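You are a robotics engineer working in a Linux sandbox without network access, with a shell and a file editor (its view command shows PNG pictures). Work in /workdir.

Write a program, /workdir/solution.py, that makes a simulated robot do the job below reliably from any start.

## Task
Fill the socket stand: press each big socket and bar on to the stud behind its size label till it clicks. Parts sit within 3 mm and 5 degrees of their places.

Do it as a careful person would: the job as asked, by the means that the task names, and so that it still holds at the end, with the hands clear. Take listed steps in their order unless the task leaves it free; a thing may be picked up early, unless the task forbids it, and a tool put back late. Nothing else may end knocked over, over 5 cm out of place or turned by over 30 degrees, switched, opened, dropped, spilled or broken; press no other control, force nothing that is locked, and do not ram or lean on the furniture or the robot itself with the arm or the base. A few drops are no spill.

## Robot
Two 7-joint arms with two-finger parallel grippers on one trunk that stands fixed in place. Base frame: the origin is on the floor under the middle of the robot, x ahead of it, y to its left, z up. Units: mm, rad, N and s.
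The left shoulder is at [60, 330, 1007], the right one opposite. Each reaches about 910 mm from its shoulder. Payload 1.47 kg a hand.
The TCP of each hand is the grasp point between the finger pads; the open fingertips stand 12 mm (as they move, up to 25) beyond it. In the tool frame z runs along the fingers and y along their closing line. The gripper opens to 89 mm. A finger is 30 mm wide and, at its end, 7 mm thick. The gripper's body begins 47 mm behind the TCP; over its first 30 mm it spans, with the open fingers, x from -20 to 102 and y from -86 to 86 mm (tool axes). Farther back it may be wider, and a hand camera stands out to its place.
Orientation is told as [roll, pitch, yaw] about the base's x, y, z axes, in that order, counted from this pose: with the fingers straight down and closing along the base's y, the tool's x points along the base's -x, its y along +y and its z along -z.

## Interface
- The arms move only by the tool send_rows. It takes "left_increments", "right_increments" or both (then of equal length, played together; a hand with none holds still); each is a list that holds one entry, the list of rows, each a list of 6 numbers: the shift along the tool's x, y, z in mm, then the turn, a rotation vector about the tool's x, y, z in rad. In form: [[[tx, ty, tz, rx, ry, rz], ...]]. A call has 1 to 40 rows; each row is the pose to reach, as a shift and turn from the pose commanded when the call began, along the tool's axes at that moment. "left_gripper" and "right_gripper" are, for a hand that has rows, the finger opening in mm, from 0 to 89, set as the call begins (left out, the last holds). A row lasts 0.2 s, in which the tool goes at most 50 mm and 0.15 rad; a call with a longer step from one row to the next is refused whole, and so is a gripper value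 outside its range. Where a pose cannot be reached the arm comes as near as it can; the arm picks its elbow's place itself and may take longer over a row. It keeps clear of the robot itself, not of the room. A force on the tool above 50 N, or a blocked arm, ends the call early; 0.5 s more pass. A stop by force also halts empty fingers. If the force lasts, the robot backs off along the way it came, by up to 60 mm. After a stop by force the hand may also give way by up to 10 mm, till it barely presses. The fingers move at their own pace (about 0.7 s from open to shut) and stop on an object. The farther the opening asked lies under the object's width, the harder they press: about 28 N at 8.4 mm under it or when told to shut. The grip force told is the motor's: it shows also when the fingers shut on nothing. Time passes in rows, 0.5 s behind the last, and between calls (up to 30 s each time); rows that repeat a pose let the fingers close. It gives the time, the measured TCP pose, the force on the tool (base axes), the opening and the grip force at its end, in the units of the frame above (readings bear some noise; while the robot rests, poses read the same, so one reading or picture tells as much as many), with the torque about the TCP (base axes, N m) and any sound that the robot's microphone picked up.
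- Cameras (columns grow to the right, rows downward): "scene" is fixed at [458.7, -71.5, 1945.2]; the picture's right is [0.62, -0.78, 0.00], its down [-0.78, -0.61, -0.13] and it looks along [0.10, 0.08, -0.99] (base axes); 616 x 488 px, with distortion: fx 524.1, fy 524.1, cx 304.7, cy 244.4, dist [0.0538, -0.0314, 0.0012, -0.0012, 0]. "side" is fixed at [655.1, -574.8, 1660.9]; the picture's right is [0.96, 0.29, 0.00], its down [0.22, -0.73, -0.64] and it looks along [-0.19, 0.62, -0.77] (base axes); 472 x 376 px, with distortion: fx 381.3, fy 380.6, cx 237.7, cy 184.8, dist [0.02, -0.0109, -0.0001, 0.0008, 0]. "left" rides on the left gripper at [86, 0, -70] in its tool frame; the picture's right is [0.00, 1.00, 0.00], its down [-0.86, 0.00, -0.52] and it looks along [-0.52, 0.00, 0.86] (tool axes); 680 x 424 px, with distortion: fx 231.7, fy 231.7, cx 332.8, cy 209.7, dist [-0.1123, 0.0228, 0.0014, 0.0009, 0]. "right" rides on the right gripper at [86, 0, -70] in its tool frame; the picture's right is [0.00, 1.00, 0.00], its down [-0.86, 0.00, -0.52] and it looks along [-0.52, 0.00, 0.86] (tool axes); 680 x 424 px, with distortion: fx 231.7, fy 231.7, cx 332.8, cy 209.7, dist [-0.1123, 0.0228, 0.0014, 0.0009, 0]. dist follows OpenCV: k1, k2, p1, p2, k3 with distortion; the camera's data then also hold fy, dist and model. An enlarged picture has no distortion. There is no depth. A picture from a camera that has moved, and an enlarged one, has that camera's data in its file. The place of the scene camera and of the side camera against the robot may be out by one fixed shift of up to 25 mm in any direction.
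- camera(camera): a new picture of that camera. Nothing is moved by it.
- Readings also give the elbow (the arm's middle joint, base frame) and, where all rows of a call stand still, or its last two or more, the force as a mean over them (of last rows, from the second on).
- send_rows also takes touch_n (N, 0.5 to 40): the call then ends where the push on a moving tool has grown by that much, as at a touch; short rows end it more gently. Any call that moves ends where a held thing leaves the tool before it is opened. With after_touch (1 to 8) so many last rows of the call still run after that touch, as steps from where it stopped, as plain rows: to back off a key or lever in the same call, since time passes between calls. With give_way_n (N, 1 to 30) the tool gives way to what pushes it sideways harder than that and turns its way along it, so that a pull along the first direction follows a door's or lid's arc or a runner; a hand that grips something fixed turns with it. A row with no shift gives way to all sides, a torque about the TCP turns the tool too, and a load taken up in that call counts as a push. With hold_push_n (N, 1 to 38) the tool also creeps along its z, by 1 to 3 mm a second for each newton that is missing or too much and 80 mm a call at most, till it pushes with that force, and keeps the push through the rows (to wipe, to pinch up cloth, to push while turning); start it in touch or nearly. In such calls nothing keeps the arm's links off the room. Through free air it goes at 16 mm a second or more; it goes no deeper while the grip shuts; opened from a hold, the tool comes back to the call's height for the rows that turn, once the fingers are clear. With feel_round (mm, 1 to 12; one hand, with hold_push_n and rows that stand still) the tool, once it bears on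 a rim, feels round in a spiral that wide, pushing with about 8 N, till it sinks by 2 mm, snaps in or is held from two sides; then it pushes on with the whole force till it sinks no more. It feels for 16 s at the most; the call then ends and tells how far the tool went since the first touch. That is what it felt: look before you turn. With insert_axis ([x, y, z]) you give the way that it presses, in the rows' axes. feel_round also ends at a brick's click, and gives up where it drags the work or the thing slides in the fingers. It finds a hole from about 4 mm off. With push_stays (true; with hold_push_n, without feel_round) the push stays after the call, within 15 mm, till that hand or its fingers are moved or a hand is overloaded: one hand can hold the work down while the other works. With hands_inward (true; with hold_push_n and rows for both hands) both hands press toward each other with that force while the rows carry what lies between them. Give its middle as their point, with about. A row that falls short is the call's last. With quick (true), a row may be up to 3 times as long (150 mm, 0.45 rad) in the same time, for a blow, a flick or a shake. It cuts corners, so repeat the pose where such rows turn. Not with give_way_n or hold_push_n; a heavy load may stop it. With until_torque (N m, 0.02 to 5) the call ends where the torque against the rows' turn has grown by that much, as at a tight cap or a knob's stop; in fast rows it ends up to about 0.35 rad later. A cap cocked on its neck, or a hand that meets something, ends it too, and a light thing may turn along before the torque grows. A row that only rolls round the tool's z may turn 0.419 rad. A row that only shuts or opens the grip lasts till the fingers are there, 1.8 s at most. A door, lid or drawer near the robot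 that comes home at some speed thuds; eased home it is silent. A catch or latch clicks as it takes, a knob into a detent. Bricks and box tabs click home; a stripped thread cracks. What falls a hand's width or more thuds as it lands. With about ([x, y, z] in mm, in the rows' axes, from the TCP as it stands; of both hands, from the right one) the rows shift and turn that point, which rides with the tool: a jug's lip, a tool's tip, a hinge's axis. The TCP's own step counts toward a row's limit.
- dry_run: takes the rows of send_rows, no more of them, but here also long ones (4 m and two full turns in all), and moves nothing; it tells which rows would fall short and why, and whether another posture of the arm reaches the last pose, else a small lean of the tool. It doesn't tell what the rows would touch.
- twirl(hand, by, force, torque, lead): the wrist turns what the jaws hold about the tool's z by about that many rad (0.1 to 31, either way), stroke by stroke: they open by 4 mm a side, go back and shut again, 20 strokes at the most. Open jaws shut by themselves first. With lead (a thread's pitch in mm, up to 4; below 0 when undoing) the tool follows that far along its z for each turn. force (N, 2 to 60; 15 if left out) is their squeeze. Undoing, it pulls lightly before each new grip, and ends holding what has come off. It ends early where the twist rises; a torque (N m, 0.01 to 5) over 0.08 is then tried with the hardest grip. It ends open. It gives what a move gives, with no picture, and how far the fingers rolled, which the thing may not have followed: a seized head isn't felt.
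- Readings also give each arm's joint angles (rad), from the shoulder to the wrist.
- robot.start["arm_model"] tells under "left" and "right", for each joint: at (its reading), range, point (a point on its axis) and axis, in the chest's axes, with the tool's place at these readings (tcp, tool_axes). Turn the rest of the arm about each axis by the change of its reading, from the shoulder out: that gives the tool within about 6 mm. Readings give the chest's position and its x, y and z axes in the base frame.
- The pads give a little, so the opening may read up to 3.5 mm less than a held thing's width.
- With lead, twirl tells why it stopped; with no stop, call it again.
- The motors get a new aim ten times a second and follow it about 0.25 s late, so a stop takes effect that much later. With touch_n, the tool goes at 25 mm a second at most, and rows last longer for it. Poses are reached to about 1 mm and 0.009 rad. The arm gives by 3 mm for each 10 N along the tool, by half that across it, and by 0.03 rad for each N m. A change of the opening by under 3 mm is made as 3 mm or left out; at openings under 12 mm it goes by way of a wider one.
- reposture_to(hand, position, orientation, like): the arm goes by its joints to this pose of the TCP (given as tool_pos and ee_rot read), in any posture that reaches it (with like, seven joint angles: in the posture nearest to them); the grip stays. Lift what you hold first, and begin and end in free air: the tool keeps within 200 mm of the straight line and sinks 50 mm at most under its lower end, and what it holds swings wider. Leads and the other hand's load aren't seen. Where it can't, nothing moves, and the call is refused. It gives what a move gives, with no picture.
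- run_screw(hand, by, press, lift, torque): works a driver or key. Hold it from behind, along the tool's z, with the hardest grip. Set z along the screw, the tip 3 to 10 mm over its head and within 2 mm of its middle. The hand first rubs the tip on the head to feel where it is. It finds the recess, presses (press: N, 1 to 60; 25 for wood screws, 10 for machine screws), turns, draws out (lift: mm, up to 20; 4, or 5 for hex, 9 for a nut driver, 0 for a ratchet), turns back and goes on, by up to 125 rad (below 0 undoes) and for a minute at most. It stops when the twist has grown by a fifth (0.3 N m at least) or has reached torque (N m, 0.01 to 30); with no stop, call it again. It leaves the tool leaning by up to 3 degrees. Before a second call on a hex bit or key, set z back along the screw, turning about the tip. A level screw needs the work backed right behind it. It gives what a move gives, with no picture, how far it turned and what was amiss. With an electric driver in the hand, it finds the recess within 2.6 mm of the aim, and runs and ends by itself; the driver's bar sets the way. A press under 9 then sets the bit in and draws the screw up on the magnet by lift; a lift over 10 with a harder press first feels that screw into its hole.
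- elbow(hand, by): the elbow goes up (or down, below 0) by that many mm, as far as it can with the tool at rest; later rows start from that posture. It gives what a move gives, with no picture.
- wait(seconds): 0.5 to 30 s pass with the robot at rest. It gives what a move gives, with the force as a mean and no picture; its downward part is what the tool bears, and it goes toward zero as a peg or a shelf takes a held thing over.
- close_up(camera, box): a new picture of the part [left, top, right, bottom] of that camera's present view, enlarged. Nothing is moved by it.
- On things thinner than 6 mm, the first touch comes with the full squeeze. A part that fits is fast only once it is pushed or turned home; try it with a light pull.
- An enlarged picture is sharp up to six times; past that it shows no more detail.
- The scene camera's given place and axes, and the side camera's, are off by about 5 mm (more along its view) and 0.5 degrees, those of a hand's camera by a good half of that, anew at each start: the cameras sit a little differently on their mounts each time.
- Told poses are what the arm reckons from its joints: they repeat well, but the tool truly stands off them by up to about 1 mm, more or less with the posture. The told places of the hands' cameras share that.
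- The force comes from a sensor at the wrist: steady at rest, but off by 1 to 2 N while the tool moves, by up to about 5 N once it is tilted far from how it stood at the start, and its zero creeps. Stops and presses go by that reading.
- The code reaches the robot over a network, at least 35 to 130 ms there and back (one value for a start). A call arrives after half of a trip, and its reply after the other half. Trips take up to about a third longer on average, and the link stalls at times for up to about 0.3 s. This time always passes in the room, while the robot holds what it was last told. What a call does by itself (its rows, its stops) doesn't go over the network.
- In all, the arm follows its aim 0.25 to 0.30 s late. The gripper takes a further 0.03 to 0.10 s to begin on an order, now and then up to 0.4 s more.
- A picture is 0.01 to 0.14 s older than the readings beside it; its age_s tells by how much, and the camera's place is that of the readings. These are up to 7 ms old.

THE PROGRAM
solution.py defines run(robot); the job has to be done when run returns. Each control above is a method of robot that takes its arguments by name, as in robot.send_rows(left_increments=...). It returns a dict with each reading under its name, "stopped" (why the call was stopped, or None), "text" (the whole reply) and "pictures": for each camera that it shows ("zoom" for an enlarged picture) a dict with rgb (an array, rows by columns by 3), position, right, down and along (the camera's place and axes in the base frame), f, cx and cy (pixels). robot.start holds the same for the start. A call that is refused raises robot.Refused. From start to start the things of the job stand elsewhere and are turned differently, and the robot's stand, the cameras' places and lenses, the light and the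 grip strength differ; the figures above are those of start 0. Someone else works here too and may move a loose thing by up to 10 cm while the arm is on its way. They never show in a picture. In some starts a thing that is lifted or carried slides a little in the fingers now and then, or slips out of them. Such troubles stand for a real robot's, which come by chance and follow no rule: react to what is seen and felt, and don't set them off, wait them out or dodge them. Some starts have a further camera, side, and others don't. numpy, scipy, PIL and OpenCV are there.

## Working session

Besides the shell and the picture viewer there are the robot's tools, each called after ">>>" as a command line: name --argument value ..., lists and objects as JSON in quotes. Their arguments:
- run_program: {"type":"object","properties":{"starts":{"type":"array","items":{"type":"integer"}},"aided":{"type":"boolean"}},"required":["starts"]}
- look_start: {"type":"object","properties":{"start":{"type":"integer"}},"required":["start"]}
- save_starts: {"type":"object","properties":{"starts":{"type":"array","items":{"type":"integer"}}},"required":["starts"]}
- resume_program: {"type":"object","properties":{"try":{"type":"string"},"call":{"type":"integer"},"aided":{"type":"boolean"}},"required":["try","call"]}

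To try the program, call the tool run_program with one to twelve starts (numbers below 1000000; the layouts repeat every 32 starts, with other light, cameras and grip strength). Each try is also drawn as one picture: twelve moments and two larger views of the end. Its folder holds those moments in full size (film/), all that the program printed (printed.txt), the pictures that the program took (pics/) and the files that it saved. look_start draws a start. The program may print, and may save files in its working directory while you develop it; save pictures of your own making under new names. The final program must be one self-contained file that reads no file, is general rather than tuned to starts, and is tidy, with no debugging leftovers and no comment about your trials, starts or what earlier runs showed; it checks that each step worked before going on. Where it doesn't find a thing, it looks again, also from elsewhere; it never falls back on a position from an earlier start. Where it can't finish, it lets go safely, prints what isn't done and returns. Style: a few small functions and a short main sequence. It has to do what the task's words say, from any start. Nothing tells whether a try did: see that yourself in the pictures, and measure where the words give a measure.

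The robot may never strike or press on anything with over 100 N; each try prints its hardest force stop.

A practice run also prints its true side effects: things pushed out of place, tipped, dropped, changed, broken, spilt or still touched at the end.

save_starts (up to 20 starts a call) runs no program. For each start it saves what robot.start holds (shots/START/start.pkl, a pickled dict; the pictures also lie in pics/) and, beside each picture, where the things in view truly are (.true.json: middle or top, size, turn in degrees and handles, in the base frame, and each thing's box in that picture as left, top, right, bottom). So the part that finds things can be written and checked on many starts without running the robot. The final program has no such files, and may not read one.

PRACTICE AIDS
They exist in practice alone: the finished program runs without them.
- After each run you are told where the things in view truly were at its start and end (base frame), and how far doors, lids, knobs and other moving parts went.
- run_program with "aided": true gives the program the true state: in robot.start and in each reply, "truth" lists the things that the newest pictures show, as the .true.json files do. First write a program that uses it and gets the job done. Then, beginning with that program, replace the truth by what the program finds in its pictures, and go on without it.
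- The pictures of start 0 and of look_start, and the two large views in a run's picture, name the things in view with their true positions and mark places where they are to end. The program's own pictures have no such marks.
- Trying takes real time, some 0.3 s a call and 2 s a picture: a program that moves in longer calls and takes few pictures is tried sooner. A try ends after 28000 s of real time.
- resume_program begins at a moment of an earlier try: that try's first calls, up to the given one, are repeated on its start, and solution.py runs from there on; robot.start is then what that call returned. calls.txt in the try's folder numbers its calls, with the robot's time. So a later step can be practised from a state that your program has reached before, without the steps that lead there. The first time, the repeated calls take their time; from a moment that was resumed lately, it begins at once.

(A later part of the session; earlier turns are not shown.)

```bash
cd /workdir; cat src/a_head.py src/c_arm.py
```

```text
"""Fills the socket stand: finds each socket and bar, stands it up if it lies, and presses it on its stud.

The stand is found by its labels and the parts by their coloured size bands, all with the hands' cameras.
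After any setback the hands let go and the whole bench is looked over anew. The main sequence is at the end.

Lengths are in mm and angles in degrees. A hand's pose is (x, y, z, yaw, pitch): yaw is the compass
direction of its camera side, and a positive pitch points the fingers that way.
"""
import re
from dataclasses import dataclass, replace

import cv2
import numpy as np
from scipy.ndimage import maximum_filter1d
from scipy.optimize import least_squares
from scipy.spatial.transform import Rotation

UP = np.array([0., 0., 1.])

# The stand in its own frame: x along the rows, y from label to stud, z above the bench.
STAND_HALF = (186, 66)
LABEL_Z, SEAT_Z, STUD_Z = 12, 20, 33
ROWS = (-26.7, 41.3)
LABEL_TO_STUD = 24.8
BAND = 13       # from a part's foot to the middle of its size band

WOOD = np.float32((165, 135, 100))     # the bench's colour, until a camera has measured it
# Colour of a size band, as shares of red, green and blue relative to the bench's colour.
COLOURS = dict(red=(.53, .22, .25), orange=(.51, .33, .16), yellow=(.44, .42, .14), green=(.2, .48, .32),
               teal=(.13, .39, .48), blue=(.15, .26, .59), purple=(.315, .185, .5), pink=(.36, .255, .385))


@dataclass(eq=False)
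class Part:
    """A socket or bar. Its foot is the middle of its drive end, and its axis points away from that."""
    name: str
    colour: str
    length: float
    radius: float
    top_radius: float
    shoulder: float         # how far from the foot it keeps its full radius
    stud: tuple
    foot: np.ndarray = None
    axis: np.ndarray = None
    yaw: float = 0.         # direction of a flat of its square drive
    seated: bool = False
    astray: bool = False    # fallen on to the stand or against something
    setbacks: int = 0
    waited: int = 0         # how often there was no clear way to take it
    relays: int = 0         # how often in a row it was only moved to another place

    def __post_init__(self):
        self.label = np.array([self.stud[0], self.stud[1] - LABEL_TO_STUD, LABEL_Z])
        self.label_half = 14 if self.length < 50 else 22
        self.is_bar = self.name.startswith('bar')
        self.rim = 6.5 if self.is_bar else self.top_radius
        self.droop = 3.5 / (self.length - self.shoulder) if self.is_bar else 0     # its slope when it lies
        self.doubted = []       # where a closer look did not find it
        self.fumbled = []       # grasps that did not get hold of it

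    @property
    def upright(self):
        return self.axis[2] > .7

    @property
    def on_end(self):
        return abs(self.axis[2]) > .7

    def radius_at(self, s):
        return np.interp(s, [self.shoulder, self.shoulder + 5], [self.radius, self.top_radius])


class Setback(Exception):
    """A step did not go as planned."""


class Blocked(Exception):
    """A step cannot be planned as things stand."""


def socket_set():
    """The parts, in the order of their labels on the stand."""
    short = [(10, 'red', 11, 7.5), (12, 'orange', 11, 8.8), (13, 'yellow', 11, 9.4), (14, 'green', 11, 10),
             (15, 'teal', 11, 10.8), (17, 'blue', 12, 12), (19, 'purple', 13, 13), (22, 'white', 15, 15)]
    tall = [('13 deep', 'yellow', 77, 11, 9.7, 34), ('17 deep', 'blue', 77, 12, 12, 77),
            ('19 deep', 'purple', 77, 13, 13, 77), ('21 deep', 'pink', 77, 14, 14, 77),
            ('24 deep', 'black', 77, 16, 16, 77), ('bar 75', 'black', 75, 11, 8.3, 25),
            ('bar 125', 'black', 125, 11, 8.3, 25)]
    return ([Part(str(size), colour, 38, radius, top, 22, (44 * k - 154, ROWS[0]))
             for k, (size, colour, radius, top) in enumerate(short)]
            + [Part(*row, (50 * k - 150, ROWS[1])) for k, row in enumerate(tall)])


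def wrap(angle, period=360):
    return (angle + period / 2) % period - period / 2


def heading(yaw):
    yaw = np.radians(yaw)
    return np.stack([np.cos(yaw), np.sin(yaw), 0 * yaw], -1)


def azimuth(v):
    return np.degrees(np.arctan2(v[..., 1], v[..., 0]))


def unit(v):
    return v / (np.linalg.norm(v, axis=-1, keepdims=True) + 1e-9)


def lattice(*ranges):
    """All combinations of the given values, along the last axis."""
    return np.stack(np.meshgrid(*ranges, indexing='ij'), -1).astype(float)


def combine(places, *ranges):
    """Each of the places with each combination of the further values."""
    rest = lattice(*ranges).reshape(-1, len(ranges))
    return np.c_[np.repeat(places, len(rest), 0), np.tile(rest, (len(places), 1))]


def placed(frame, points):
    """Points given in the frame (x, y, z, yaw), in base coordinates."""
    return np.asarray(points, float) @ np.array([heading(frame[3]), heading(frame[3] + 90), UP]) + frame[:3]


def outline(frame, half, middle=(0, 0)):
    """The corners of a rectangle that is given in the frame."""
    return placed(frame, np.array([[1, 1, 0], [1, -1, 0], [-1, -1, 0], [-1, 1, 0]]) * (*half, 0) + (*middle, 0))


# ---------------------------------------------------------------- the arm

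REACH = 643         # from the shoulder to the wrist
NATURAL = [0, 0, 0, 1.6, 0, 1.6, 0]     # joint angles with the elbow up
CAMERA_AT = np.array([86., 0., -70.])   # in the tool's axes
CAMERA_AXES = np.array([[0, 1, 0], [-.8554, 0, -.518], [-.518, 0, .8554]])


def tool_axes(poses):
    """The tool's x, y and z as the columns of a matrix, for each pose."""
    poses = np.asarray(poses, float)
    angles = np.stack([-poses[..., 4], poses[..., 3]], -1)
    return Rotation.from_euler('yz', angles, degrees=True).as_matrix() * (1, -1, -1)


def raised(poses, by):
    return poses + np.array([0, 0, by, 0, 0])


def steps(corners, stride, turn):
    """Poses from corner to corner, at most that far apart."""
    poses = [corners[0]]
    for goal in corners[1:]:
        way = goal - poses[-1]
        count = int(max(np.linalg.norm(way[:3]) / stride, np.hypot(*way[3:]) / turn)) + 1
        poses.extend(np.linspace(poses[-1], goal, count + 1)[1:])
    return np.array(poses)


def eye_poses(eyes, yaws, pitch):
    """The hand's poses that put its camera at the given places."""
    poses = np.c_[eyes, yaws, np.full(len(eyes), pitch, float)]
    poses[:, :3] -= tool_axes(poses) @ CAMERA_AT
    return poses


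class Arm:
    """One arm with its hand and camera; pose is where it was last told to be."""

    def __init__(self, robot, side):
        self.robot, self.side, self.reading = robot, side, robot.start
        sign = 1 if side == 'left' else -1
        self.shoulder = np.array([60., 330 * sign, 1007])
        self.rest = np.array([360., 480 * sign, 1180, 0, 0])
        self.lens = robot.start['pictures'][side]
        self.mount = np.zeros(6)    # the camera's error, found by calibration
        self.wood = WOOD
        self.stand = None           # the stand's frame as this arm sees it
        self.gap, self.clicked = 89, False
        tcp = np.array(self.reading[side + '_tool_pos'])
        self.pose = np.r_[tcp, self.bearing(tcp) + sign * np.degrees(self.joints()[6]), 0]
        self.settle()

    def bearing(self, points):
        return azimuth(points[..., :2] - self.shoulder[:2])

    def unwound(self, poses):
        """The same poses, each with the yaw that lies within the wrist's range."""
        poses = np.array(poses, float)
        bearing = self.bearing(poses)
        poses[..., 3] = bearing + wrap(poses[..., 3] - bearing)
        return poses

    def wrist(self, poses):
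        """Where the forearm ends: 247 mm behind the TCP and 76 mm to the shoulder's side."""
        along = tool_axes(poses)[..., 2]
        flange = poses[..., :3] - 247 * along
        back = self.shoulder - flange
        return flange + 76 * unit(back - (back * along).sum(-1, keepdims=True) * along)

    def forearm_roll(self, poses):
        """How far the forearm must roll to point the hand, with the elbow straight up."""
        wrist = self.wrist(poses) - self.shoulder
        span, out = np.linalg.norm(wrist, axis=-1), heading(azimuth(wrist))
        slope = np.arcsin(wrist[..., 2] / span) - np.arccos(np.minimum((span ** 2 + 34700) / (702 * span), 1)) - .22
        along = tool_axes(poses)[..., 2]
        under = (along * out).sum(-1) * np.sin(slope) - along[..., 2] * np.cos(slope)
        return np.degrees(np.arctan2(np.abs(np.cross(out, along)[..., 2]), under))

    def strain(self, poses):
        """How awkward each pose is for the arm; infinite beyond its reach."""
        span = np.linalg.norm(self.wrist(poses) - self.shoulder, axis=-1)
        twist = np.abs(poses[..., 3] - self.bearing(poses))
        cost = ((twist / 110) ** 2 + (np.maximum(self.forearm_roll(poses) - 70, 0) / 25) ** 2
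                + (np.maximum(span - 590, 0) / 35) ** 2 + (np.maximum(330 - span, 0) / 50) ** 2)
        return np.where((span < REACH) & (twist < 150), cost, np.inf)

    def joints(self):
        return self.reading[self.side + '_joint angles']

    def cramped(self):
        """Whether the joints have wandered from their natural posture."""
        return abs(self.joints()[2]) > 1 or abs(self.joints()[4]) > 2 or self.joints()[5] < 0

    def lift_elbow(self):
        """Brings the elbow back up where it has swung aside."""
        for limit in (.45, .6, .75):
            if abs(self.joints()[2]) > limit:
                self.reading = self.call('elbow', hand=self.side, by=150)
                self.settle()

    def eased(self, poses):
        """The same poses, drawn towards the shoulder as far as is needed to reach them."""
        wrist = self.wrist(poses) - self.shoulder
        excess = np.hypot(wrist[:, 0], wrist[:, 1]) - np.sqrt(np.maximum(REACH ** 2 - wrist[:, 2] ** 2, 0))
        return poses - np.c_[np.maximum(excess, 0)[:, None] * unit(wrist[:, :2]), np.zeros((len(poses), 3))]

    def measured_axes(self):
        return Rotation.from_euler('xyz', self.reading[self.side + '_ee_rot']).as_matrix() * (-1, 1, -1)

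    def measured(self):
        axes = self.measured_axes()
        yaw = self.pose[3] + wrap(azimuth(axes[:, 1]) + 90 - self.pose[3])
        return np.r_[self.reading[self.side + '_tool_pos'], yaw, np.degrees(np.arctan2(axes[2, 0], -axes[2, 2]))]

    def settle(self):
        """Counts the next rows from where the hand is, as the robot does after a stop."""
        self.pose, self.axes = self.measured(), self.measured_axes()

    def force(self):
        return np.array(self.reading[self.side + '_contact_force'])

    def opening(self):
        return self.reading[self.side + '_finger_gap']

    def call(self, name, **arguments):
        reply = getattr(self.robot, name)(**arguments)
        self.clicked |= bool(re.search('snap|click', str(reply.get('heard'))))
        return reply

    def rows(self, poses):
        """The poses as the robot takes them: shifts and turns in the tool's present axes."""
        turns = Rotation.from_matrix(self.axes.T @ tool_axes(poses)).as_rotvec()
        return {self.side + '_increments': [np.c_[(poses[:, :3] - self.pose[:3]) @ self.axes, turns].tolist()]}

    def reaches(self, goals):
        poses = steps(np.vstack([self.pose, goals]), 400, 80)[1:]
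        return 'every row is in reach' in self.call('dry_run', **self.rows(poses))['text']

    def move(self, goals, stride=38, gap=None, **options):
        """Goes straight through the poses, stride mm a row; gives the reason if it was stopped on the way."""
        if gap is not None:
            self.gap = options[self.side + '_gripper'] = float(np.clip(gap, 0, 89))
        poses = self.eased(steps(np.vstack([self.pose, goals]), stride, 7.5)[1:])
        for first in range(0, len(poses), 20):
            rows = np.pad(poses[first:first + 20], ((0, 2), (0, 0)), 'edge')
            self.reading = self.call('send_rows', **self.rows(rows), **options)
            self.pose, self.axes = rows[-1], tool_axes(rows[-1])
            short = np.linalg.norm(self.measured()[:3] - self.pose[:3]) > 5 + np.linalg.norm(self.force())
            stopped = self.reading['stopped'] or ('out of reach' if short else None)
            if stopped:
                self.settle()
                return stopped
            if stride > 10 and len(poses) > 3:
                self.lift_elbow()
        return None

    def go(self, goals, **options):
        """A move that has to get there."""
        stopped = self.move(goals, **options)
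        if stopped:
            raise Setback(f'the {self.side} arm was stopped: {stopped}')

    def rise(self, height):
        if self.pose[2] < height:
            self.go(raised(self.pose, height - self.pose[2]))

    def park(self, height):
        self.move(raised(self.pose, max(height - self.pose[2], 0)))
        if self.move(self.rest) or self.cramped():
            self.reading = self.call('reposture_to', hand=self.side, position=self.rest[:3].tolist(),
                                     orientation=[0, 0, np.pi], like=NATURAL)
            self.pose = self.rest
            self.settle()

    def holding(self):
        return self.gap == 0 and self.opening() > 6

    def set_gap(self, gap):
        return self.move(self.pose, gap=gap)

    def look(self, point, zoom):
        """An enlarged picture round a point."""
        pose, lens = self.measured(), self.lens
        ray = CAMERA_AXES @ ((point - pose[:3]) @ tool_axes(pose) - CAMERA_AT)
        matrix = np.array([[lens['f'], 0, lens['cx']], [0, lens['f'], lens['cy']], [0, 0, 1]])
        pixel = cv2.projectPoints(ray[None], np.zeros(3), np.zeros(3), matrix, np.array(lens['dist'], float))[0].ravel()
        size = np.array(lens['rgb'].shape[1::-1])
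        half = size / 2 / zoom
        pixel = np.clip(pixel, half, size - half)
        box = np.r_[pixel - half, pixel + half].round().astype(int).tolist()
        return View(self.call('close_up', camera=self.side, box=box)['pictures']['zoom'], self.mount, self.wood)


@dataclass
class Grip:
    """How a part sits in a hand that is at yaw 0 and at this pitch."""
    foot: np.ndarray    # from the TCP
    axis: np.ndarray
    turn: float         # the part's yaw less the hand's
    pitch: float

    @classmethod
    def of(cls, part, pose):
        back = Rotation.from_euler('z', -pose[3], degrees=True)
        return cls(back.apply(part.foot - pose[:3]), back.apply(part.axis), part.yaw - pose[3], pose[4])

    def levelled(self, upright):
        """The same grip, told at the pitch that makes the part stand upright or lie flat."""
        lean = np.degrees(np.arctan2(self.axis[0], self.axis[2]))
        by = lean if upright else wrap(self.pitch + lean + 75, 180) + 15 - self.pitch if abs(self.axis[1]) < .7 else 0
        turn = Rotation.from_euler('y', -by, degrees=True)
        return Grip(turn.apply(self.foot), turn.apply(self.axis), self.turn, self.pitch + by)

    def width(self, part):
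        return part.length if abs(self.axis[1]) > .7 else 2 * part.radius

    def poses(self, feet, yaws):
        """The hand's poses that bring the part's foot to the given places."""
        yaws = np.asarray(yaws, float)
        offsets = self.foot[0] * heading(yaws) + self.foot[1] * heading(yaws + 90) + self.foot[2] * UP
        return np.c_[feet - offsets, yaws, np.full(len(yaws), self.pitch)]

    def points(self, part):
        """Points on the hand and the part, in the tool's axes."""
        ring = np.array([[0, 0, 0], [1, 0, 0], [-1, 0, 0], [0, 1, 0], [0, -1, 0], [0, 0, -1]]) * part.radius
        line = self.foot + np.linspace(0, part.length, 6)[:, None] * self.axis
        points = (line[:, None] + ring[:5 if self.axis[2] > .7 else 6]).reshape(-1, 3)
        return np.vstack([hand_points(self.width(part)), points @ tool_axes([0, 0, 0, 0, self.pitch])])


# ---------------------------------------------------------------- keeping clear

def fingertip(gap):
    """How far the fingers reach beyond the TCP."""
    return 25 - ((gap - 16) / 20) ** 2


def hand_points(gap):
    """Points on the fingers, their links, the gripper's body and the camera, in the tool's axes."""
    inner = gap / 2
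    tip = fingertip(gap - 12)
    link = np.linspace((inner + 15, tip - 47), (59 + gap / 3, -48), 5)
    finger = [lattice([-15, -7, 0, 7, 15], [inner, inner + 7], tip - np.array([0, 15, 30, 42])),
              lattice([-9, 0, 9], [inner + 15], [tip - 11, tip - 29]), *(np.c_[np.full(5, x), link] for x in (-8, 8))]
    body = [lattice(sides, np.linspace(-55, 55, 8), heights) for sides, heights in
            (((-20, 0, 20), [-47]), ((-24, 24), [-58]), ((-27, 27), [-69]), ((-30, 30), (-80, -97, -115)))]
    camera = [lattice(np.linspace(40, 102, 5), [-16, 0, 16], [-66]), lattice([118], [-16, 0, 16], [-88])]
    other = [points * (1, -1, 1) for points in finger]
    return np.vstack([points.reshape(-1, 3) for points in finger + other + body + camera])


CORNER = np.array([200, -800])      # of all maps of the bench, which have 1 mm a cell
MAP_SIZE = (800, 1600)


def look_up(chart, points):
    """A map's values under the points."""
    cells = np.clip((points[..., :2] - CORNER).round().astype(int), 0, np.array(MAP_SIZE) - 1)
    return chart[cells[..., 0], cells[..., 1]]


def disc(radius):
    return cv2.getStructuringElement(cv2.MORPH_ELLIPSE, (2 * radius + 1,) * 2)


def distances(mask):
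    """How far each cell of a map is from the nearest one outside the mask."""
    return cv2.distanceTransform(np.uint8(mask), cv2.DIST_L2, 3)


class Terrain:
    """Heights of all that is on the bench, grown by several margins."""
    MARGINS = (1, 3, 5, 8, 12)
    COSTS = np.array([np.inf, 12, 4, 1.5, .5, 0])

    def __init__(self, heights, edge, bench):
        self.heights, self.edge, self.bench = heights, edge, bench
        self.layers = [np.where(layer > 0, layer + margin, 0) for margin in self.MARGINS
                       for layer in [cv2.dilate(heights, disc(margin))]]
        self.wide = cv2.dilate(heights, np.ones((101, 101)))
        self.ceiling = np.maximum(self.layers[3], 17)

    def overlaps(self, arm, poses, points, layer):
        """By how much the hand or the wrist would have to rise at each pose to clear a layer."""
        axes = tool_axes(poses)
        hand = poses[:, None, :3] + points @ axes.transpose(0, 2, 1)
        wrist = arm.wrist(poses)
        links = np.stack([poses[:, :3] - 150 * axes[..., 2], poses[:, :3] - 220 * axes[..., 2], wrist,
                          *(wrist + out * unit(arm.shoulder + 200 * UP - wrist) for out in (80, 160))], 1)
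        return [self.bench + np.maximum((look_up(chart, hand) - hand[..., 2]).max(1),
                                        (look_up(self.wide, links) + 55 - links[..., 2]).max(1)) for chart in layer]

    def crowding(self, arm, poses, points):
        """How close things are to the hand at each pose, as a cost; infinite where it would touch."""
        return self.COSTS[(np.array(self.overlaps(arm, poses, points, self.layers)) < -.5).sum(0)]

    def levels(self, arm, poses, points):
        """How high the TCP has to be at each pose to pass well over what is below."""
        return poses[:, 2] + self.overlaps(arm, poses, points, [self.ceiling])[0] + 11

    def low_route(self, arm, start, goal, points):
        """Poses that carry a part over open bench and away from its edge, rising only to clear what is below."""
        def corners(vias):
            ways = np.tile([start, (start + goal) / 2, goal, goal], (len(vias), 1, 1))
            ways[:, 1:3, :2] = vias.reshape(-1, 2, 2)
            return ways

        def score(vias, _):
            ways = corners(vias)
            poses = np.linspace(ways[:, :-1], ways[:, 1:], 16)
            levels = self.levels(arm, poses.reshape(-1, 5), points).reshape(poses.shape[:3])
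            harm = (1 + 6 * (look_up(self.layers[-1], poses) > 0) + 28 * np.exp(-look_up(self.edge, poses) / 42)
                    + maximum_filter1d(levels - levels.min(1, keepdims=True), 5, axis=0) / 6)
            strain = np.minimum(arm.strain(raised(poses[::5], 40).reshape(-1, 5)), 100).reshape(4, -1, 3).max((0, 2))
            return -(harm.mean(0) * np.linalg.norm(np.diff(ways[..., :2], axis=1), axis=2)).sum(1) - 30 * strain

        _, vias = climb(score, np.linspace(start[:2], goal[:2], 4)[1:3].ravel(), np.full(4, 120), range(8))
        way = steps(corners(vias[None])[0], 19, 7)
        way[:, 2] = maximum_filter1d(np.r_[self.levels(arm, way[:-1], points), goal[2]], 5)
        return np.vstack([way, goal])

    def hides(self, eyes, point):
        """Whether something stands between the point and each of the eyes."""
        rays = point + np.linspace(0, 1, 100)[:, None, None] * (eyes - point)
        return (look_up(self.layers[1], rays) + self.bench > rays[..., 2]).any(0)
```

```bash
cd /workdir; cat src/d_job.py src/z_debug.py
```

```text
# ---------------------------------------------------------------- knowing where things are

CLEAR = 190         # this far over the bench, an empty hand passes over everything


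class Cell:
    """The two arms and what is known of the bench, the stand and the parts."""

    def __init__(self, robot):
        self.robot, self.parts = robot, socket_set()
        self.arms = [Arm(robot, 'left'), Arm(robot, 'right')]
        self.bench = 900.           # a first guess of its height; measured at the stand
        self.clutter = None         # a map of other things' heights
        self.edge = None            # a map of how far it is to the bench's edge
        self.room = None            # a map of how far it is to that, or to anything uneven
        self.first_views = None     # the first pictures of the bench
        self.ground = None          # where those showed nothing but bench and parts
        self.random = np.random.default_rng(0)

    def waiting(self):
        return [part for part in self.parts if not part.seated]

    def known(self):
        return [part for part in self.parts if part.foot is not None]

    def missing(self):
        return [part for part in self.waiting() if part.foot is None]

    def stud(self, arm, part):
        return placed(arm.stand, [*part.stud, SEAT_Z])

    def terrain(self, arm, without=None):
        """All that stands in the way, but for one part. The longer that has waited, the less margin clutter gets."""
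        heights = cv2.erode(self.clutter, disc(4 * without.waited if without else 0))
        for height, corners in [(LABEL_Z, outline(arm.stand, STAND_HALF)),
                                *((SEAT_Z, outline(arm.stand, (175, 13), (0, row))) for row in ROWS)]:
            cv2.fillConvexPoly(heights, np.int32(corners[:, :2] - CORNER)[:, ::-1].copy(), height)
        columns = [(self.stud(arm, part), 8, STUD_Z) for part in self.parts if part is not without or part.astray]
        columns += [(self.stud(arm, part), part.radius, SEAT_Z + part.length) for part in self.parts if part.seated]
        for part in self.waiting():
            if part.foot is not None and part is not without:
                columns += [(point, part.radius, point[2] - self.bench + (6 if part.on_end else part.radius))
                            for point in core(part, part.foot, part.axis)]
        for point, radius, height in sorted(columns, key=lambda column: column[2]):
            cv2.circle(heights, np.int32((point[:2] - CORNER).round())[::-1].tolist(), round(radius), round(height), -1)
        return Terrain(heights, self.edge, self.bench)

    def travel(self, arm, goal, gap):
        """Takes an empty hand to a pose, over all that stands in the way."""
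        points = np.vstack([hand_points(gap), hand_points(arm.opening())])
        level = self.terrain(arm).levels(arm, np.linspace(arm.pose, goal, 80), points).max()
        arm.rise(level)
        arm.go([raised(goal, max(level - goal[2], 0)), goal], gap=gap)

    def make_room(self, arm=None):
        """Parks every other arm, and this one too if it is cramped."""
        for other in self.arms:
            if other.cramped() or other is not arm and np.abs(other.pose - other.rest).max() > 5:
                other.park(self.bench + CLEAR)


def calibrate(cell, arm, near):
    """Finds the stand and the error of the hand's camera together, from the labels seen from four sides."""
    cell.make_room(arm)
    bearing, views, frames = arm.bearing(near) + cell.random.uniform(-6, 6), [], []
    for turn, pitch, back in ((-90, 0, 170), (0, 25, 40), (0, 45, 170), (90, 0, 170)):
        arm.go(np.r_[near[:3] - back * heading(bearing) + 175 * UP, bearing + turn, pitch], gap=89)
        views.append(arm.look(near[:3] - 30 * heading(bearing), 1.6))
        _, near = rough_stand(views[-1], cell.parts, near, 45, near[3] + np.arange(-6, 7))
        frames.append(near)
    arm.wood = bench_colour(views, near)
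    views = [View(view.picture, arm.mount, arm.wood) for view in views]
    pairs = [find_labels(view, cell.parts, frame) for view, frame in zip(views, frames)]
    if min(map(len, pairs)) < 3:
        raise Setback("the stand's labels are not seen")

    def errors(x):
        return np.concatenate([x[:3] / 10, x[3:6]] + [label_errors(view.remount(x[:6]), found, x[6:])
                                                     for view, found in zip(views, pairs)])

    fit = least_squares(errors, np.r_[arm.mount, near], loss='soft_l1', f_scale=.3)
    if np.percentile(np.abs(fit.fun), 85) > 1:
        raise Setback('the views of the stand do not agree')
    arm.mount, arm.stand = fit.x[:6], fit.x[6:]


def find_stand(cell):
    """Finds the stand from above, or failing that with a hand's camera, and then exactly with each hand."""
    cell.make_room()
    middle = np.array([580, 0, cell.bench])
    for arm in [None, *cell.arms]:
        if arm is None:
            view = View(cell.robot.camera(camera='scene')['pictures']['scene'])
        else:
            cell.make_room(arm)
            arm.go(eye_poses([middle + (-60, arm.shoulder[1] / 3, 420)], [0], 35), gap=89)
            view = arm.look(middle, 1)
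        fit, near = rough_stand(view, cell.parts, middle, 300, range(0, 360, 4))
        if fit > .4:
            break
    else:
        raise Setback('the stand is not seen')
    for arm in cell.arms:
        calibrate(cell, arm, near)
    cell.bench = np.mean([arm.stand[2] for arm in cell.arms])


def sight_stand(cell, arm, views, reach):
    """The stand's frame as these views put it, within reach of where it was."""
    _, near = max((rough_stand(view, cell.parts, arm.stand, reach, arm.stand[3] + np.arange(-reach, reach + 1, 9) / 3)
                   for view in views), key=lambda found: found[0])
    if np.linalg.norm(outline(near, STAND_HALF) - outline(arm.stand, STAND_HALF), axis=1).min() < 5:
        near = arm.stand
    seen = [(view, pairs) for view in views for pairs in [find_labels(view, cell.parts, near, 5)] if pairs]

    def errors(x):
        return np.concatenate([(x - near) * (.1, .1, 9, 1), *(label_errors(view, pairs, x) for view, pairs in seen)])

    return least_squares(errors, near, loss='soft_l1', f_scale=.3).x


def sweep(cell, arm, shift):
    """Pictures of an arm's half of the bench, each place from several sides."""
    cell.make_room(arm)
    arm.rise(cell.bench + CLEAR)
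    views, side = [], np.sign(arm.shoulder[1])
    for x, pitch, across in ((450, 16, (90, 270, 450)), (700, 28, (450, 270, 90)), (580, 20, (90, 270, 450))):
        for y in across:
            pose = eye_poses([(x + shift[0], y * side + shift[1], cell.bench + 340)], [0], pitch)[0]
            arm.go(pose, gap=89)
            views.append(arm.look(pose[:3] + tool_axes(pose) @ (38, 0, 227), 1.7))
    return views


def bench_grid(cell):
    return lattice(*(corner + np.arange(1.5, size, 4) for corner, size in zip(CORNER, MAP_SIZE)), [cell.bench])[:, :, 0]


def on_stand(cell, points):
    stand = cell.arms[0].stand
    within = (points - stand[:3]) @ heading(stand[3] + np.array([0, 90])).T
    return (np.abs(within) < np.array(STAND_HALF) + 6).all(-1)


def likely_places(views, kind, grid, allowed, most):
    """Where, on a level grid, the views agree on a small patch of that kind."""
    like = cv2.blur(overhead(views, kind, grid, 1.5), (3, 3))
    like = cv2.morphologyEx(like, cv2.MORPH_TOPHAT, np.ones((11, 11))) * allowed
    return grid[like > max(.06, np.sort(like, None)[-most])]


def assign(cell, found, astray):
    """Gives each missing part the best of its sightings that does not run into another part."""
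    found = [(score * (.75 if astray or axis[2] < .7 else 1), part, foot, axis) for score, part, foot, axis in found]
    for score, part, foot, axis in sorted(found, key=lambda f: -f[0] * (.7 if f[1].colour == 'white' else 1)):
        doubted = any(np.linalg.norm(foot - place) < 15 for place in part.doubted)
        taken = any(overlap((part, foot, axis), (other, other.foot, other.axis)) for other in cell.known())
        if score > .2 and part.foot is None and not doubted and not taken:
            part.foot, part.axis, part.astray = foot, axis, astray


def find_on_bench(cell, views):
    """Looks for the missing parts standing or lying on the open bench."""
    grid, found = bench_grid(cell), []
    allowed = ~on_stand(cell, grid) & (cv2.blur(overhead(views, 'bench', grid), (19, 19)) > .3)
    if cell.ground is not None:
        allowed &= cell.ground
    tops = {length: likely_places(views, 'metal', grid + length * UP, allowed, 2500)[:, :2]
            for length in {part.length for part in cell.missing()}}
    for part in cell.missing():
        bands = likely_places(views, part.colour, grid + 1.7 * part.radius * UP, allowed, 2500)[:, :2]
        on_end = [standing(part, tops[part.length], cell.bench, upright) for upright in (True, False)]
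        for spots in (*on_end, lying(part, bands, cell.bench)):
            found += sightings(views, part, spots, (2, 2, 1.5, 1.5, 1.5), 3)
    assign(cell, found, False)


def find_astray(cell, views):
    """Looks on and against the stand, by what is new there, for parts that have fallen in any way."""
    stand = cell.arms[0].stand
    grid = placed(stand, lattice(np.arange(-250, 251, 4), np.arange(-130, 131, 4), [0])[:, :, 0])
    changes = [Change(view, first, cell.known()) for view, first in zip(views, cell.first_views)
               if view.shows(grid[15:-15, 15:-15]).any()]

    def busiest(heights, above):
        places = np.vstack([grid + height * UP for height in heights])
        busy = overhead(changes, 'new', places + above * UP)
        return places.reshape(-1, 3)[np.argsort(busy, None)[-1200:]]

    found, fallen = [], combine(busiest(range(12, 56, 6), 8), range(0, 360, 15), (-15, 0, 15, 40))
    levels = BAND + np.array([LABEL_Z, SEAT_Z, 26, STUD_Z, SEAT_Z + 38])
    for part in cell.missing():
        upright = np.vstack([placed(stand, combine([part.stud], levels)), busiest(levels, part.length - BAND)])
        plain = replace(part, colour='metal') if part.colour == 'black' else part   # black is lost against a stud
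        for model, spots in ((plain, combine(upright, [0], [90])), (part, fallen)):
            seen = sightings(changes, model, spots, (2, 2, 1.5, 1.5, 1.2, 1.2), 4)
            found += [(score, part, foot, axis) for score, _, foot, axis in seen]
    assign(cell, found, True)


def map_bench(cell, views):
    """Maps the other things on the bench, and how much flat room there is round each place."""
    grid = bench_grid(cell)
    known = on_stand(cell, grid)
    for part in cell.known():
        known |= np.linalg.norm(grid[..., None, :2] - core(part, part.foot, part.axis)[:, :2], axis=-1).min(-1) < 30
    bare = overhead(views, 'bench', grid)
    hull = cv2.convexHull(cv2.findNonZero(cv2.erode(np.uint8(bare > .8), disc(4))))
    top = cv2.dilate(cv2.fillConvexPoly(np.zeros(bare.shape, np.uint8), hull, 1), disc(3))
    things = cv2.erode(top & ~known & (overhead(views, 'bench', grid + 15 * UP) < .3), disc(4))
    cell.clutter = 60 * cv2.dilate(things, disc(8)).repeat(4, 0).repeat(4, 1)
    flat = np.uint8(known | (bare > .45))
    cell.edge = 4 * distances(cv2.erode(top, disc(3))).repeat(4, 0).repeat(4, 1)
    cell.room = np.minimum(cell.edge, 4 * distances(flat).repeat(4, 0).repeat(4, 1) + 8)
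    if cell.ground is None and not cell.missing():
        cell.ground = cv2.erode(cv2.morphologyEx(flat, cv2.MORPH_CLOSE, disc(4)), disc(2)) > 0


def survey(cell):
    """Finds the stand anew, and every part that is not yet on it; looks again from elsewhere for any it misses."""
    views = []
    for arm in cell.arms[::-1]:
        views += sweep(cell, arm, (0, 0))
        if cell.first_views:
            arm.stand = sight_stand(cell, arm, views[-9:], 108)
        for view in views[-9:]:
            view.corners = view.project(outline(arm.stand, STAND_HALF) + LABEL_Z * UP)
    cell.first_views = cell.first_views or list(views)
    for part in cell.parts:
        part.foot, part.axis = cell.stud(cell.arms[0], part) if part.seated else None, UP
    find_on_bench(cell, views)
    if cell.missing():
        find_astray(cell, views)
    if cell.missing():
        for part in cell.missing():
            part.doubted.clear()
        views += [view for arm in cell.arms for view in sweep(cell, arm, cell.random.uniform(-70, 50, 2))]
        find_on_bench(cell, views)
    map_bench(cell, views)


def around(part, like, bench, reach, step):
    """Spots of a part that rests near the place of another, and in the same way."""
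    places = lattice(*[np.arange(-reach, reach + 1, step)] * 2).reshape(-1, 2) + (like.foot + BAND * like.axis)[:2]
    if like.on_end:
        return standing(part, places, bench, like.upright)
    return lying(part, places, bench, azimuth(like.axis) + np.arange(-2, 3) * reach)


def viewpoints(cell, arm, part):
    """Three poses for a close look at a part, the best first."""
    turns = np.arange(0, 360, 20)
    eyes = part.foot + (160 if part.on_end else 60) * heading(turns) + 285 * UP
    poses = eye_poses(eyes, arm.bearing(eyes), 30 - 15 * np.cos(np.radians(turns - arm.bearing(eyes))))
    costs = arm.strain(poses) + np.linalg.norm(poses[:, :3] - arm.pose[:3], axis=1) / 300
    terrain = cell.terrain(arm, part)
    for side in (-50, 0, 50):
        costs += 5 * terrain.hides(eyes, part.foot + 8 * UP + part.radius * heading(turns + side))
    return poses[np.argsort(costs)[[0, 3, 6]]]


def inspect(cell, part):
    """Takes a close look at a part: is it there, and how is its square turned? Gives the part that it proves to be."""
    arm = min(cell.arms, key=lambda arm: np.linalg.norm(arm.shoulder - part.foot))
    cell.make_room(arm)
    part.doubted.append(part.foot)
    for pose in viewpoints(cell, arm, part):
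        cell.travel(arm, pose, 89)
        view = arm.look(part.foot + part.axis * part.length / 2, 3.2 if part.length > 100 else 4)
        found = [seen for other in cell.waiting() for seen in
                 sightings([view], other, around(other, part, cell.bench, 12, 3), (2, 1.5, 1, .8, .7, .7), 1)]
        score, other, foot, axis = max(found, key=lambda f: f[0] * (1.2 if f[1] is part else 1), default=(0,) * 4)
        if score < .25:
            continue
        yaw, sure = read_digits(view, other, foot, axis) if part.upright else (0, 1)
        if sure > .7:
            part.doubted.pop()
            part.foot, part.axis, part.astray = other.foot, other.axis, other.astray
            other.foot, other.axis, other.astray, other.yaw = foot, axis, False, yaw
            return other
    raise Setback(f'{part.name} is not where it was')


# ---------------------------------------------------------------- planning

LET_GO_BY = 6       # how far the fingers open among the parts on the stand
HOVER = 45          # how far over a grasp the hand comes and goes


def spare(part):
    """How much wider than a part the fingers stand on their way down to it; less once it has proved hard to take."""
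< truncated lines 293-501 >
...est):
    """Presses down step by step, giving way sideways, until a click, that force or that height."""
    for _ in range(20):
        if arm.clicked or arm.force()[2] - zero[2] > force or arm.measured()[2] < lowest:
            break
        arm.move(arm.pose + np.r_[.3 * (arm.force() - zero)[:2], -2.5, 0, 0], stride=1.5)


def relax(arm):
    """Takes the push off."""
    arm.move(raised(arm.pose, arm.measured()[2] - arm.pose[2]))


def enter(arm, pose):
    """Lowers the part towards this pose with less force than would slide it in the fingers; gives the height left.

    A part that hangs on the stud's chamfer is turned to and fro until its square drops in.
    """
    arm.go([raised(arm.pose, pose[2] + 22 - arm.pose[2]), raised(pose, 22)])
    zero = arm.force()
    arm.move(pose, stride=2, touch_n=3)
    push(arm, zero, 7.5, pose[2])
    for turn in (4, -4, 8, -8, 0):
        if not arm.clicked and HANGS[0] < arm.measured()[2] - pose[2] < HANGS[1]:
            arm.go(np.r_[arm.pose[:3], pose[3] + turn, pose[4]])
            push(arm, zero, 7.5, pose[2])
    return arm.measured()[2] - pose[2], zero


def engage(arm, home):
    """Gets the part over its stud, trying near by where it rests on the top, and pushes as hard as the grip holds."""
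    spots = [np.r_[home[:3] + x * heading(home[3]) + y * heading(home[3] + 90), home[3] + turn, home[4]]
             for x, y, turn in PROBES]
    heights = []
    for spot in spots:
        height, zero = enter(arm, spot)
        heights.append(height)
        if arm.clicked or height < max(HANGS[1], max(heights) - 5):
            break
    else:
        height, zero = enter(arm, spots[np.argmin(heights)])
        if height > np.median(heights) - 2.5:
            return False
    push(arm, zero, 21, arm.measured()[2] - min(height + 2, 10))
    relax(arm)
    return True


def press(arm, part, top):
    """Presses on the rim of a part that stands on its stud, with the fingertips; gives whether it is home."""
    edge = tool_axes(arm.pose) @ (-15 * np.sign(round(arm.pose[4] / 10)), 0, 25)
    home = np.r_[top - edge, arm.pose[3:]]
    arm.set_gap(max(2 * part.rim - 9, 3))
    arm.settle()
    arm.go(raised(home, 15))
    zero = arm.force()
    arm.move(raised(home, -4), stride=2, touch_n=3)
    push(arm, zero, 32, home[2] - 4)
    solid = arm.force()[2] - zero[2] > 30 and abs(arm.measured()[2] - home[2]) < 1.5
    relax(arm)
    arm.move(raised(home, 15), gap=2 * part.radius + LET_GO_BY)
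    return arm.clicked or solid


def seat(cell, arm, part, grip, home):
    """Carries a part over its stud, checks the grip and the stud's place there, and presses it on till it clicks."""
    before, opening = arm.look(part.foot, 1.7), arm.opening()
    carry(cell, arm, part, grip, raised(home, 32))
    view = arm.look(cell.stud(arm, part) + 25 * UP, 1.7)
    sunk, sure = slide(before, view, part)
    if not -3 < sunk < 8 or sure < .38 or abs(arm.opening() - opening) > 1.3:
        raise Setback(f'{part.name} has slid in the fingers')
    stand = sight_stand(cell, arm, [view], 0)
    grip = replace(grip, foot=grip.foot - max(sunk, 0) * UP)
    home = min(stud_poses(arm, stand, part, grip), key=lambda pose: abs(pose[3] - home[3]))
    arm.settle()
    arm.clicked = False
    if not engage(arm, home):
        arm.go(raised(arm.pose, 25), stride=5)
        raise Setback(f'{part.name} does not go on its stud')
    let_go(arm, LET_GO_BY)
    part.seated = arm.clicked or press(arm, part, placed(stand, [*part.stud, SEAT_Z + part.length]))
    if not part.seated:
        raise Setback(f'{part.name} did not click')


def advance(cell, part):
    """Takes a part one step on: on to its stud if it can be, else upright or to a better place."""
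    if not part.astray:
        part = inspect(cell, part)
    way = plan(cell, part)
    grip = pick(cell, way.arm, part, way.grasp)
    place = seat if way.step == 'seat' else set_down
    try:
        place(cell, way.arm, part, grip.levelled(way.step != 'lay'), way.goal)
    except Setback:
        if way.arm.holding():
            goal = bench_pose(cell, way.arm, cell.terrain(way.arm, part), part, grip)
            set_down(cell, way.arm, part, grip, way.grasp if goal is None else goal)
        raise
    part.relays = part.relays + 1 if part.upright == (grip.axis[2] > .7) else 0


# ---------------------------------------------------------------- the job

def let_all_go(cell):
    """Sets down whatever is still held, opens the hands and takes them clear."""
    for arm in cell.arms:
        if arm.holding():
            arm.move(raised(arm.pose, cell.bench + 25 - arm.pose[2]), stride=5, touch_n=3)
        if arm.gap == 0:
            arm.set_gap(max(arm.opening() + LET_GO_BY, 30))
    cell.make_room()


def turn_of(part):
    """Parts that have fallen on the stand come first, then the short ones; those that give trouble come later."""
    return part.length // 50 + .3 * (part.setbacks + part.waited) - 4 * part.astray - .1 * part.upright


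def fill(cell):
    """Works through the parts whose places are known, until a setback calls for a new look at the bench."""
    while due := [part for part in cell.known() if not part.seated and part.setbacks < 12 and part.relays < 6]:
        part = min(due, key=turn_of)
        try:
            advance(cell, part)
        except Blocked:
            part.setbacks += 1
            part.waited += 1
        except Setback:
            part.setbacks += 1
            raise


def work(cell):
    if cell.first_views is None:
        find_stand(cell)
    survey(cell)
    fill(cell)


def run(robot):
    cell, fruitless = Cell(robot), 0
    while cell.waiting() and fruitless < 10:
        left = len(cell.waiting())
        for step in (work, let_all_go):
            try:
                step(cell)
            except Exception as trouble:
                print(trouble)
        fruitless = fruitless + 1 if len(cell.waiting()) == left else 0
    print('Not on their studs:', [part.name for part in cell.waiting()] or 'none')


# ---- development logging
import pickle as _pk, time as _tm, traceback as _tb, builtins as _bi, sys as _sys
np.set_printoptions(precision=1,suppress=True,linewidth=200)
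_NAMES=['short ten','short twelve','short thirteen','short fourteen','short fifteen','short seventeen','short nineteen','short twenty-two','deep thirteen','deep seventeen','deep nineteen','deep twenty-one','deep twenty-four','short half-inch bar','long half-inch bar']
_SHORT=dict(zip(_NAMES,[p.name for p in socket_set()])); _SHORT['socket stand']='stand'
_lines=[]; _said=[]
def _p(*a): _lines.append(' '.join(map(str,a)))
def print(*a):
    if isinstance(a[0],Exception) and not isinstance(a[0],Setback): _p(_tb.format_exc()); _said.append('ODD '+repr(a[0])[:150])
    _p('!!',*a); _said.append('#%d '%_spy.n+' '.join(map(str,a))[:70])
class _Spy:
    def __init__(s,r): s._r=r; s.start=r.start; s.Refused=r.Refused; s.n=0; s.pics=0; s.clock=0; s.truth={}; s.fresh=set(); s.verbose=False; s.held=None; s.note(r.start); s.lowelbow=2000; s.grip=None
    def note(s,rep):
        if rep.get('truth'): s.fresh=set()
        for t in rep.get('truth') or []:
            n=_SHORT.get(t['name'].replace(' millimetre socket',''),t['name']); o=s.truth.get(n)
            if o is not None and n!=s.held and (np.linalg.norm(np.subtract(o['centre'],t['centre']))>(1.5 if n=='stand' else 4)): _p('   [truth] %s moved %s -> %s tilt %s yaw %s->%s (call %d)'%(n,o['centre'],t['centre'],t['tilt'],o['yaw'],t['yaw'],s.n))
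            s.truth[n]=t; s.fresh.add(n)
    def __getattr__(s,name):
        f=getattr(s._r,name)
        def g(**kw):
            rep=f(**kw); s.n+=1; s.clock=rep.get('clock',s.clock); s.note(rep); s.last=rep
            if name in('close_up','camera'): s.pics+=1
            side='left' if 'left_increments' in kw else 'right'
            if name=='send_rows':
                s.lowelbow=min(s.lowelbow,rep[side+'_elbow'][2])
                if s.verbose or rep.get('heard') or (rep['stopped'] and ('touch_n' not in kw or 'held' in rep['stopped'])): _p('      #%d'%s.n,np.array(rep[side+'_tool_pos']),'F',np.array(rep[side+'_contact_force']),'gap',rep[side+'_finger_gap'],str(rep['stopped'] or '')[:170],rep.get('heard') or '')
                if 'short' in rep['text']: _p('      #%d SHORT'%s.n,[l[:200] for l in rep['text'].split('\n') if 'short' in l],rep[side+'_joint angles'])
            elif rep.get('heard'): _p('      #%d heard'%s.n,rep['heard'])
            if name=='dry_run' and 'every row is in reach' not in rep['text']: _p('      dry:',rep['text'].strip()[:260].replace('\n',' '))
            return rep
        return g
_spy=None; _log=[]; _cell=[]
def _wrap(name,before=None,after=None,owner=None):
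    f=getattr(owner,name) if owner else globals().get(name)
    if f is None: return
    def g(*a,**k):
        if before: before(*a,**k)
        r=f(*a,**k)
        if after: after(r,*a,**k)
        return r
    if owner: setattr(owner,name,g)
    else: globals()[name]=g
def _tr(part):
    t=_spy.truth.get(part.name)
    if t is None or part.foot is None: return ''
    return 'err %s yaw %.1f tilt %s'%(part.foot+part.axis*part.length/2-t['centre'],wrap(part.yaw-t['yaw'],90),t['tilt'])
def _pack(v):
    p={k:x for k,x in v.picture.items() if k!='rgb'}; p['jpg']=cv2.imencode('.png',v.picture['rgb'])[1]; p['mount']=getattr(v,'mount_',np.zeros(6)); p['wood']=getattr(v,'wood_',WOOD); return p
def _looked(v,arm,point,zoom):
    v.mount_=arm.mount.copy(); v.wood_=arm.wood; who=_sys._getframe(2).f_code.co_name
    if who not in('sweep',): _log.append(dict(kind=who,n=_spy.n,view=_pack(v),side=arm.side,stand=arm.stand,pose=arm.measured(),part=_spy.held,truth=dict(_spy.truth),fresh=set(_spy.fresh),grip=_spy.grip,bench=_cell[0].bench,gap=arm.opening()))
_wrap('look',after=_looked,owner=Arm)
_wrap('__init__',after=lambda r,c,robot:_cell.append(c),owner=Cell)
def _surveyed(r,cell,views):
    _p('survey #%d t=%.0f:'%(_spy.n,_spy.clock),' '.join(p.name+('?' if p.foot is None else '(ASTRAY)' if p.astray else '' if p.upright else '(L)')+';' for p in cell.waiting()))
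    for p in cell.waiting():
        t=_spy.truth.get(p.name)
        if t and p.foot is None: _p('   SURVEY MISS',p.name,t['centre'],t['tilt'])
        elif t and np.linalg.norm(p.foot+p.axis*p.length/2-t['centre'])>5: _p('   SURVEY BAD',p.name,_tr(p))
    _log.append(dict(kind='survey',n=_spy.n,views=[_pack(v) for v in views],stands=[a.stand for a in cell.arms],bench=cell.bench,truth=dict(_spy.truth),seated=[p.seated for p in cell.parts]))
    h=cell.terrain(cell.arms[0]).heights; cv2.imwrite('map%d.png'%_spy.n,np.clip(h*2.,0,255).astype(np.uint8)[::-1,::-1])
_wrap('survey',before=lambda cell:setattr(_spy,'held',None))
_wrap('find_stand',after=lambda r,cell,*a:_p('stand',[a.stand for a in cell.arms],'mounts',[a.mount for a in cell.arms],'wood',[a.wood for a in cell.arms]))
_wrap('map_bench',after=_surveyed)
def _insp(cell,part): _p('== %s #%d t=%.0f'%(part.name,_spy.n,_spy.clock),'ASTRAY %s %s %s'%(part.foot,part.axis*100,_tr(part)) if part.astray else ''); _spy.held=None
def _insp2(r,cell,part): _p('   seen',r.name,r.foot,'' if r.upright else 'lying %.0f'%azimuth(r.axis),_tr(r))
_wrap('inspect',after=_insp2); _wrap('advance',before=_insp)
def _J(arm): return 'J'+str(np.array(arm.reading[arm.side+'_joint angles']))
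def _inhand(arm):
    t=_spy.truth.get(_spy.held); m=arm.measured(); g=_spy.grip; part=[p for p in _cell[0].parts if p.name==_spy.held][0]
    if not t: return ''
    c=placed(m[:4],g['foot']+g['axis']*part.length/2)
    return 'INHAND %s t%s y%d'%((np.array(t['centre'])-c)@np.array([heading(m[3]),heading(m[3]+90),UP]).T,t['tilt'],wrap(t['yaw']-m[3]-g['turn'],90).round())
_wrap('plan',after=lambda r,*a:_p('   plan',r.arm.side,r.grasp,'->',r.goal,r.step,'cost %.0f'%r.cost))
def _picked(r,cell,arm,part,g): _spy.held=part.name; _spy.grip=dict(r.__dict__); _p('   picked #%d gap'%_spy.n,arm.opening(),'off',arm.measured()-arm.pose,_inhand(arm),_J(arm))
_wrap('pick',after=_picked)
def _slid(r,b,a,part): _p('   slide',np.array(r[:1]),'%.2f'%r[1]); _log.append(dict(kind='slide',n=_spy.n,foot=part.foot,part=part.name,r=r))
_wrap('slide',after=_slid)
_wrap('sight_stand',after=lambda r,cell,arm,views,reach:_p('   stand',r-arm.stand,'labels',len(find_labels(views[0],cell.parts,arm.stand,4)),'off',arm.measured()-arm.pose,len(views)==1 and _inhand(arm),_J(arm)))
def _miss(arm):
    t=_spy.truth.get(_spy.held); st=_spy.truth.get('stand'); part=[p for p in _cell[0].parts if p.name==_spy.held][0]
    if not t: return ''
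    e=np.array(t['centre'])-placed([*st['centre'][:2],900,arm.stand[3]],[*part.stud,SEAT_Z+part.length/2]); m=arm.pose
    return 'TRUE %s t%s y%d'%(e@np.array([heading(m[3]),heading(m[3]+90),UP]).T,t['tilt'],wrap(t['yaw']-arm.stand[3],90).round())
_wrap('enter',after=lambda r,arm,pose:_p('   enter h %.1f'%r[0],'F',arm.force()-r[1],arm.clicked,_miss(arm)))
_wrap('push',before=lambda *a:setattr(_spy,'verbose',True),after=lambda *a:setattr(_spy,'verbose',False))
_wrap('engage',after=lambda r,arm,home:_p('   ENGAGED',_spy.held,r,'click',arm.clicked,'pitch %.0f depth %.1f'%(home[4],arm.measured()[2]-home[2]),_miss(arm)))
_wrap('press',before=lambda arm,part,top:_p('   before press',_miss(arm)),after=lambda r,arm,part,top:(_p('   PRESSED',part.name,r,'click',arm.clicked,_miss(arm)),_said.append('press %s %s'%(part.name,arm.clicked))))
_wrap('let_go',before=lambda arm,by:_p('   let go F',arm.force(),arm.measured(),_J(arm)))
_wrap('lift_elbow',before=lambda arm:abs(arm.joints()[2])>.8 and _p('   elbow',arm.side,_J(arm),arm.pose),after=lambda r,arm:abs(arm.joints()[2])>.7 and _p('   elbow ->',_J(arm)),owner=Arm)
_wrap('cramped',after=lambda r,arm:r and _p('   cramped',arm.side,_J(arm)),owner=Arm)
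_plan=plan
def plan(cell,part):
    try: return _plan(cell,part)
    except Blocked: _p('   BLOCKED',part.name); _said.append('B '+part.name); raise
_run=run
def run(robot):
    global _spy
    _spy=_Spy(robot); t0=_tm.process_time()
    try: _run(_spy)
    except Exception: _p(_tb.format_exc()); _said.append('CRASH '+_tb.format_exc()[-200:])
    if _spy.truth:
        _spy.held=None; _spy.camera(camera='scene'); st=_spy.truth['stand']; yaw=_cell[0].arms[0].stand[3]; fr=[*st['centre'][:2],900,yaw+wrap(st['yaw']-yaw,180)]; bad=[]
        for p in socket_set():
            t=_spy.truth[p.name]; e=np.array(t['centre'])-placed(fr,[*p.stud,SEAT_Z+p.length/2])
            if np.hypot(*e[:2])>3.5 or abs(e[2])>1.1 or t['tilt']>2: bad.append('%s %s t%s'%(p.name,e.round(),t['tilt']))
        _said.append('VERDICT '+('ALL SEATED' if not bad else '; '.join(bad)))
    _said.append('calls %d pics %d clock %.0f cpu %.0f elbow %.0f MB %d'%(_spy.n,_spy.pics,_spy.clock,_tm.process_time()-t0,_spy.lowelbow,__import__('resource').getrusage(0).ru_maxrss/1024))
    _bi.print(' | '.join(_said[-12:])); open('dbg.txt','w').write('\n'.join(_lines+_said[-2:])+'\n')
    _pk.dump(_log,open('log.pkl','wb'))
```

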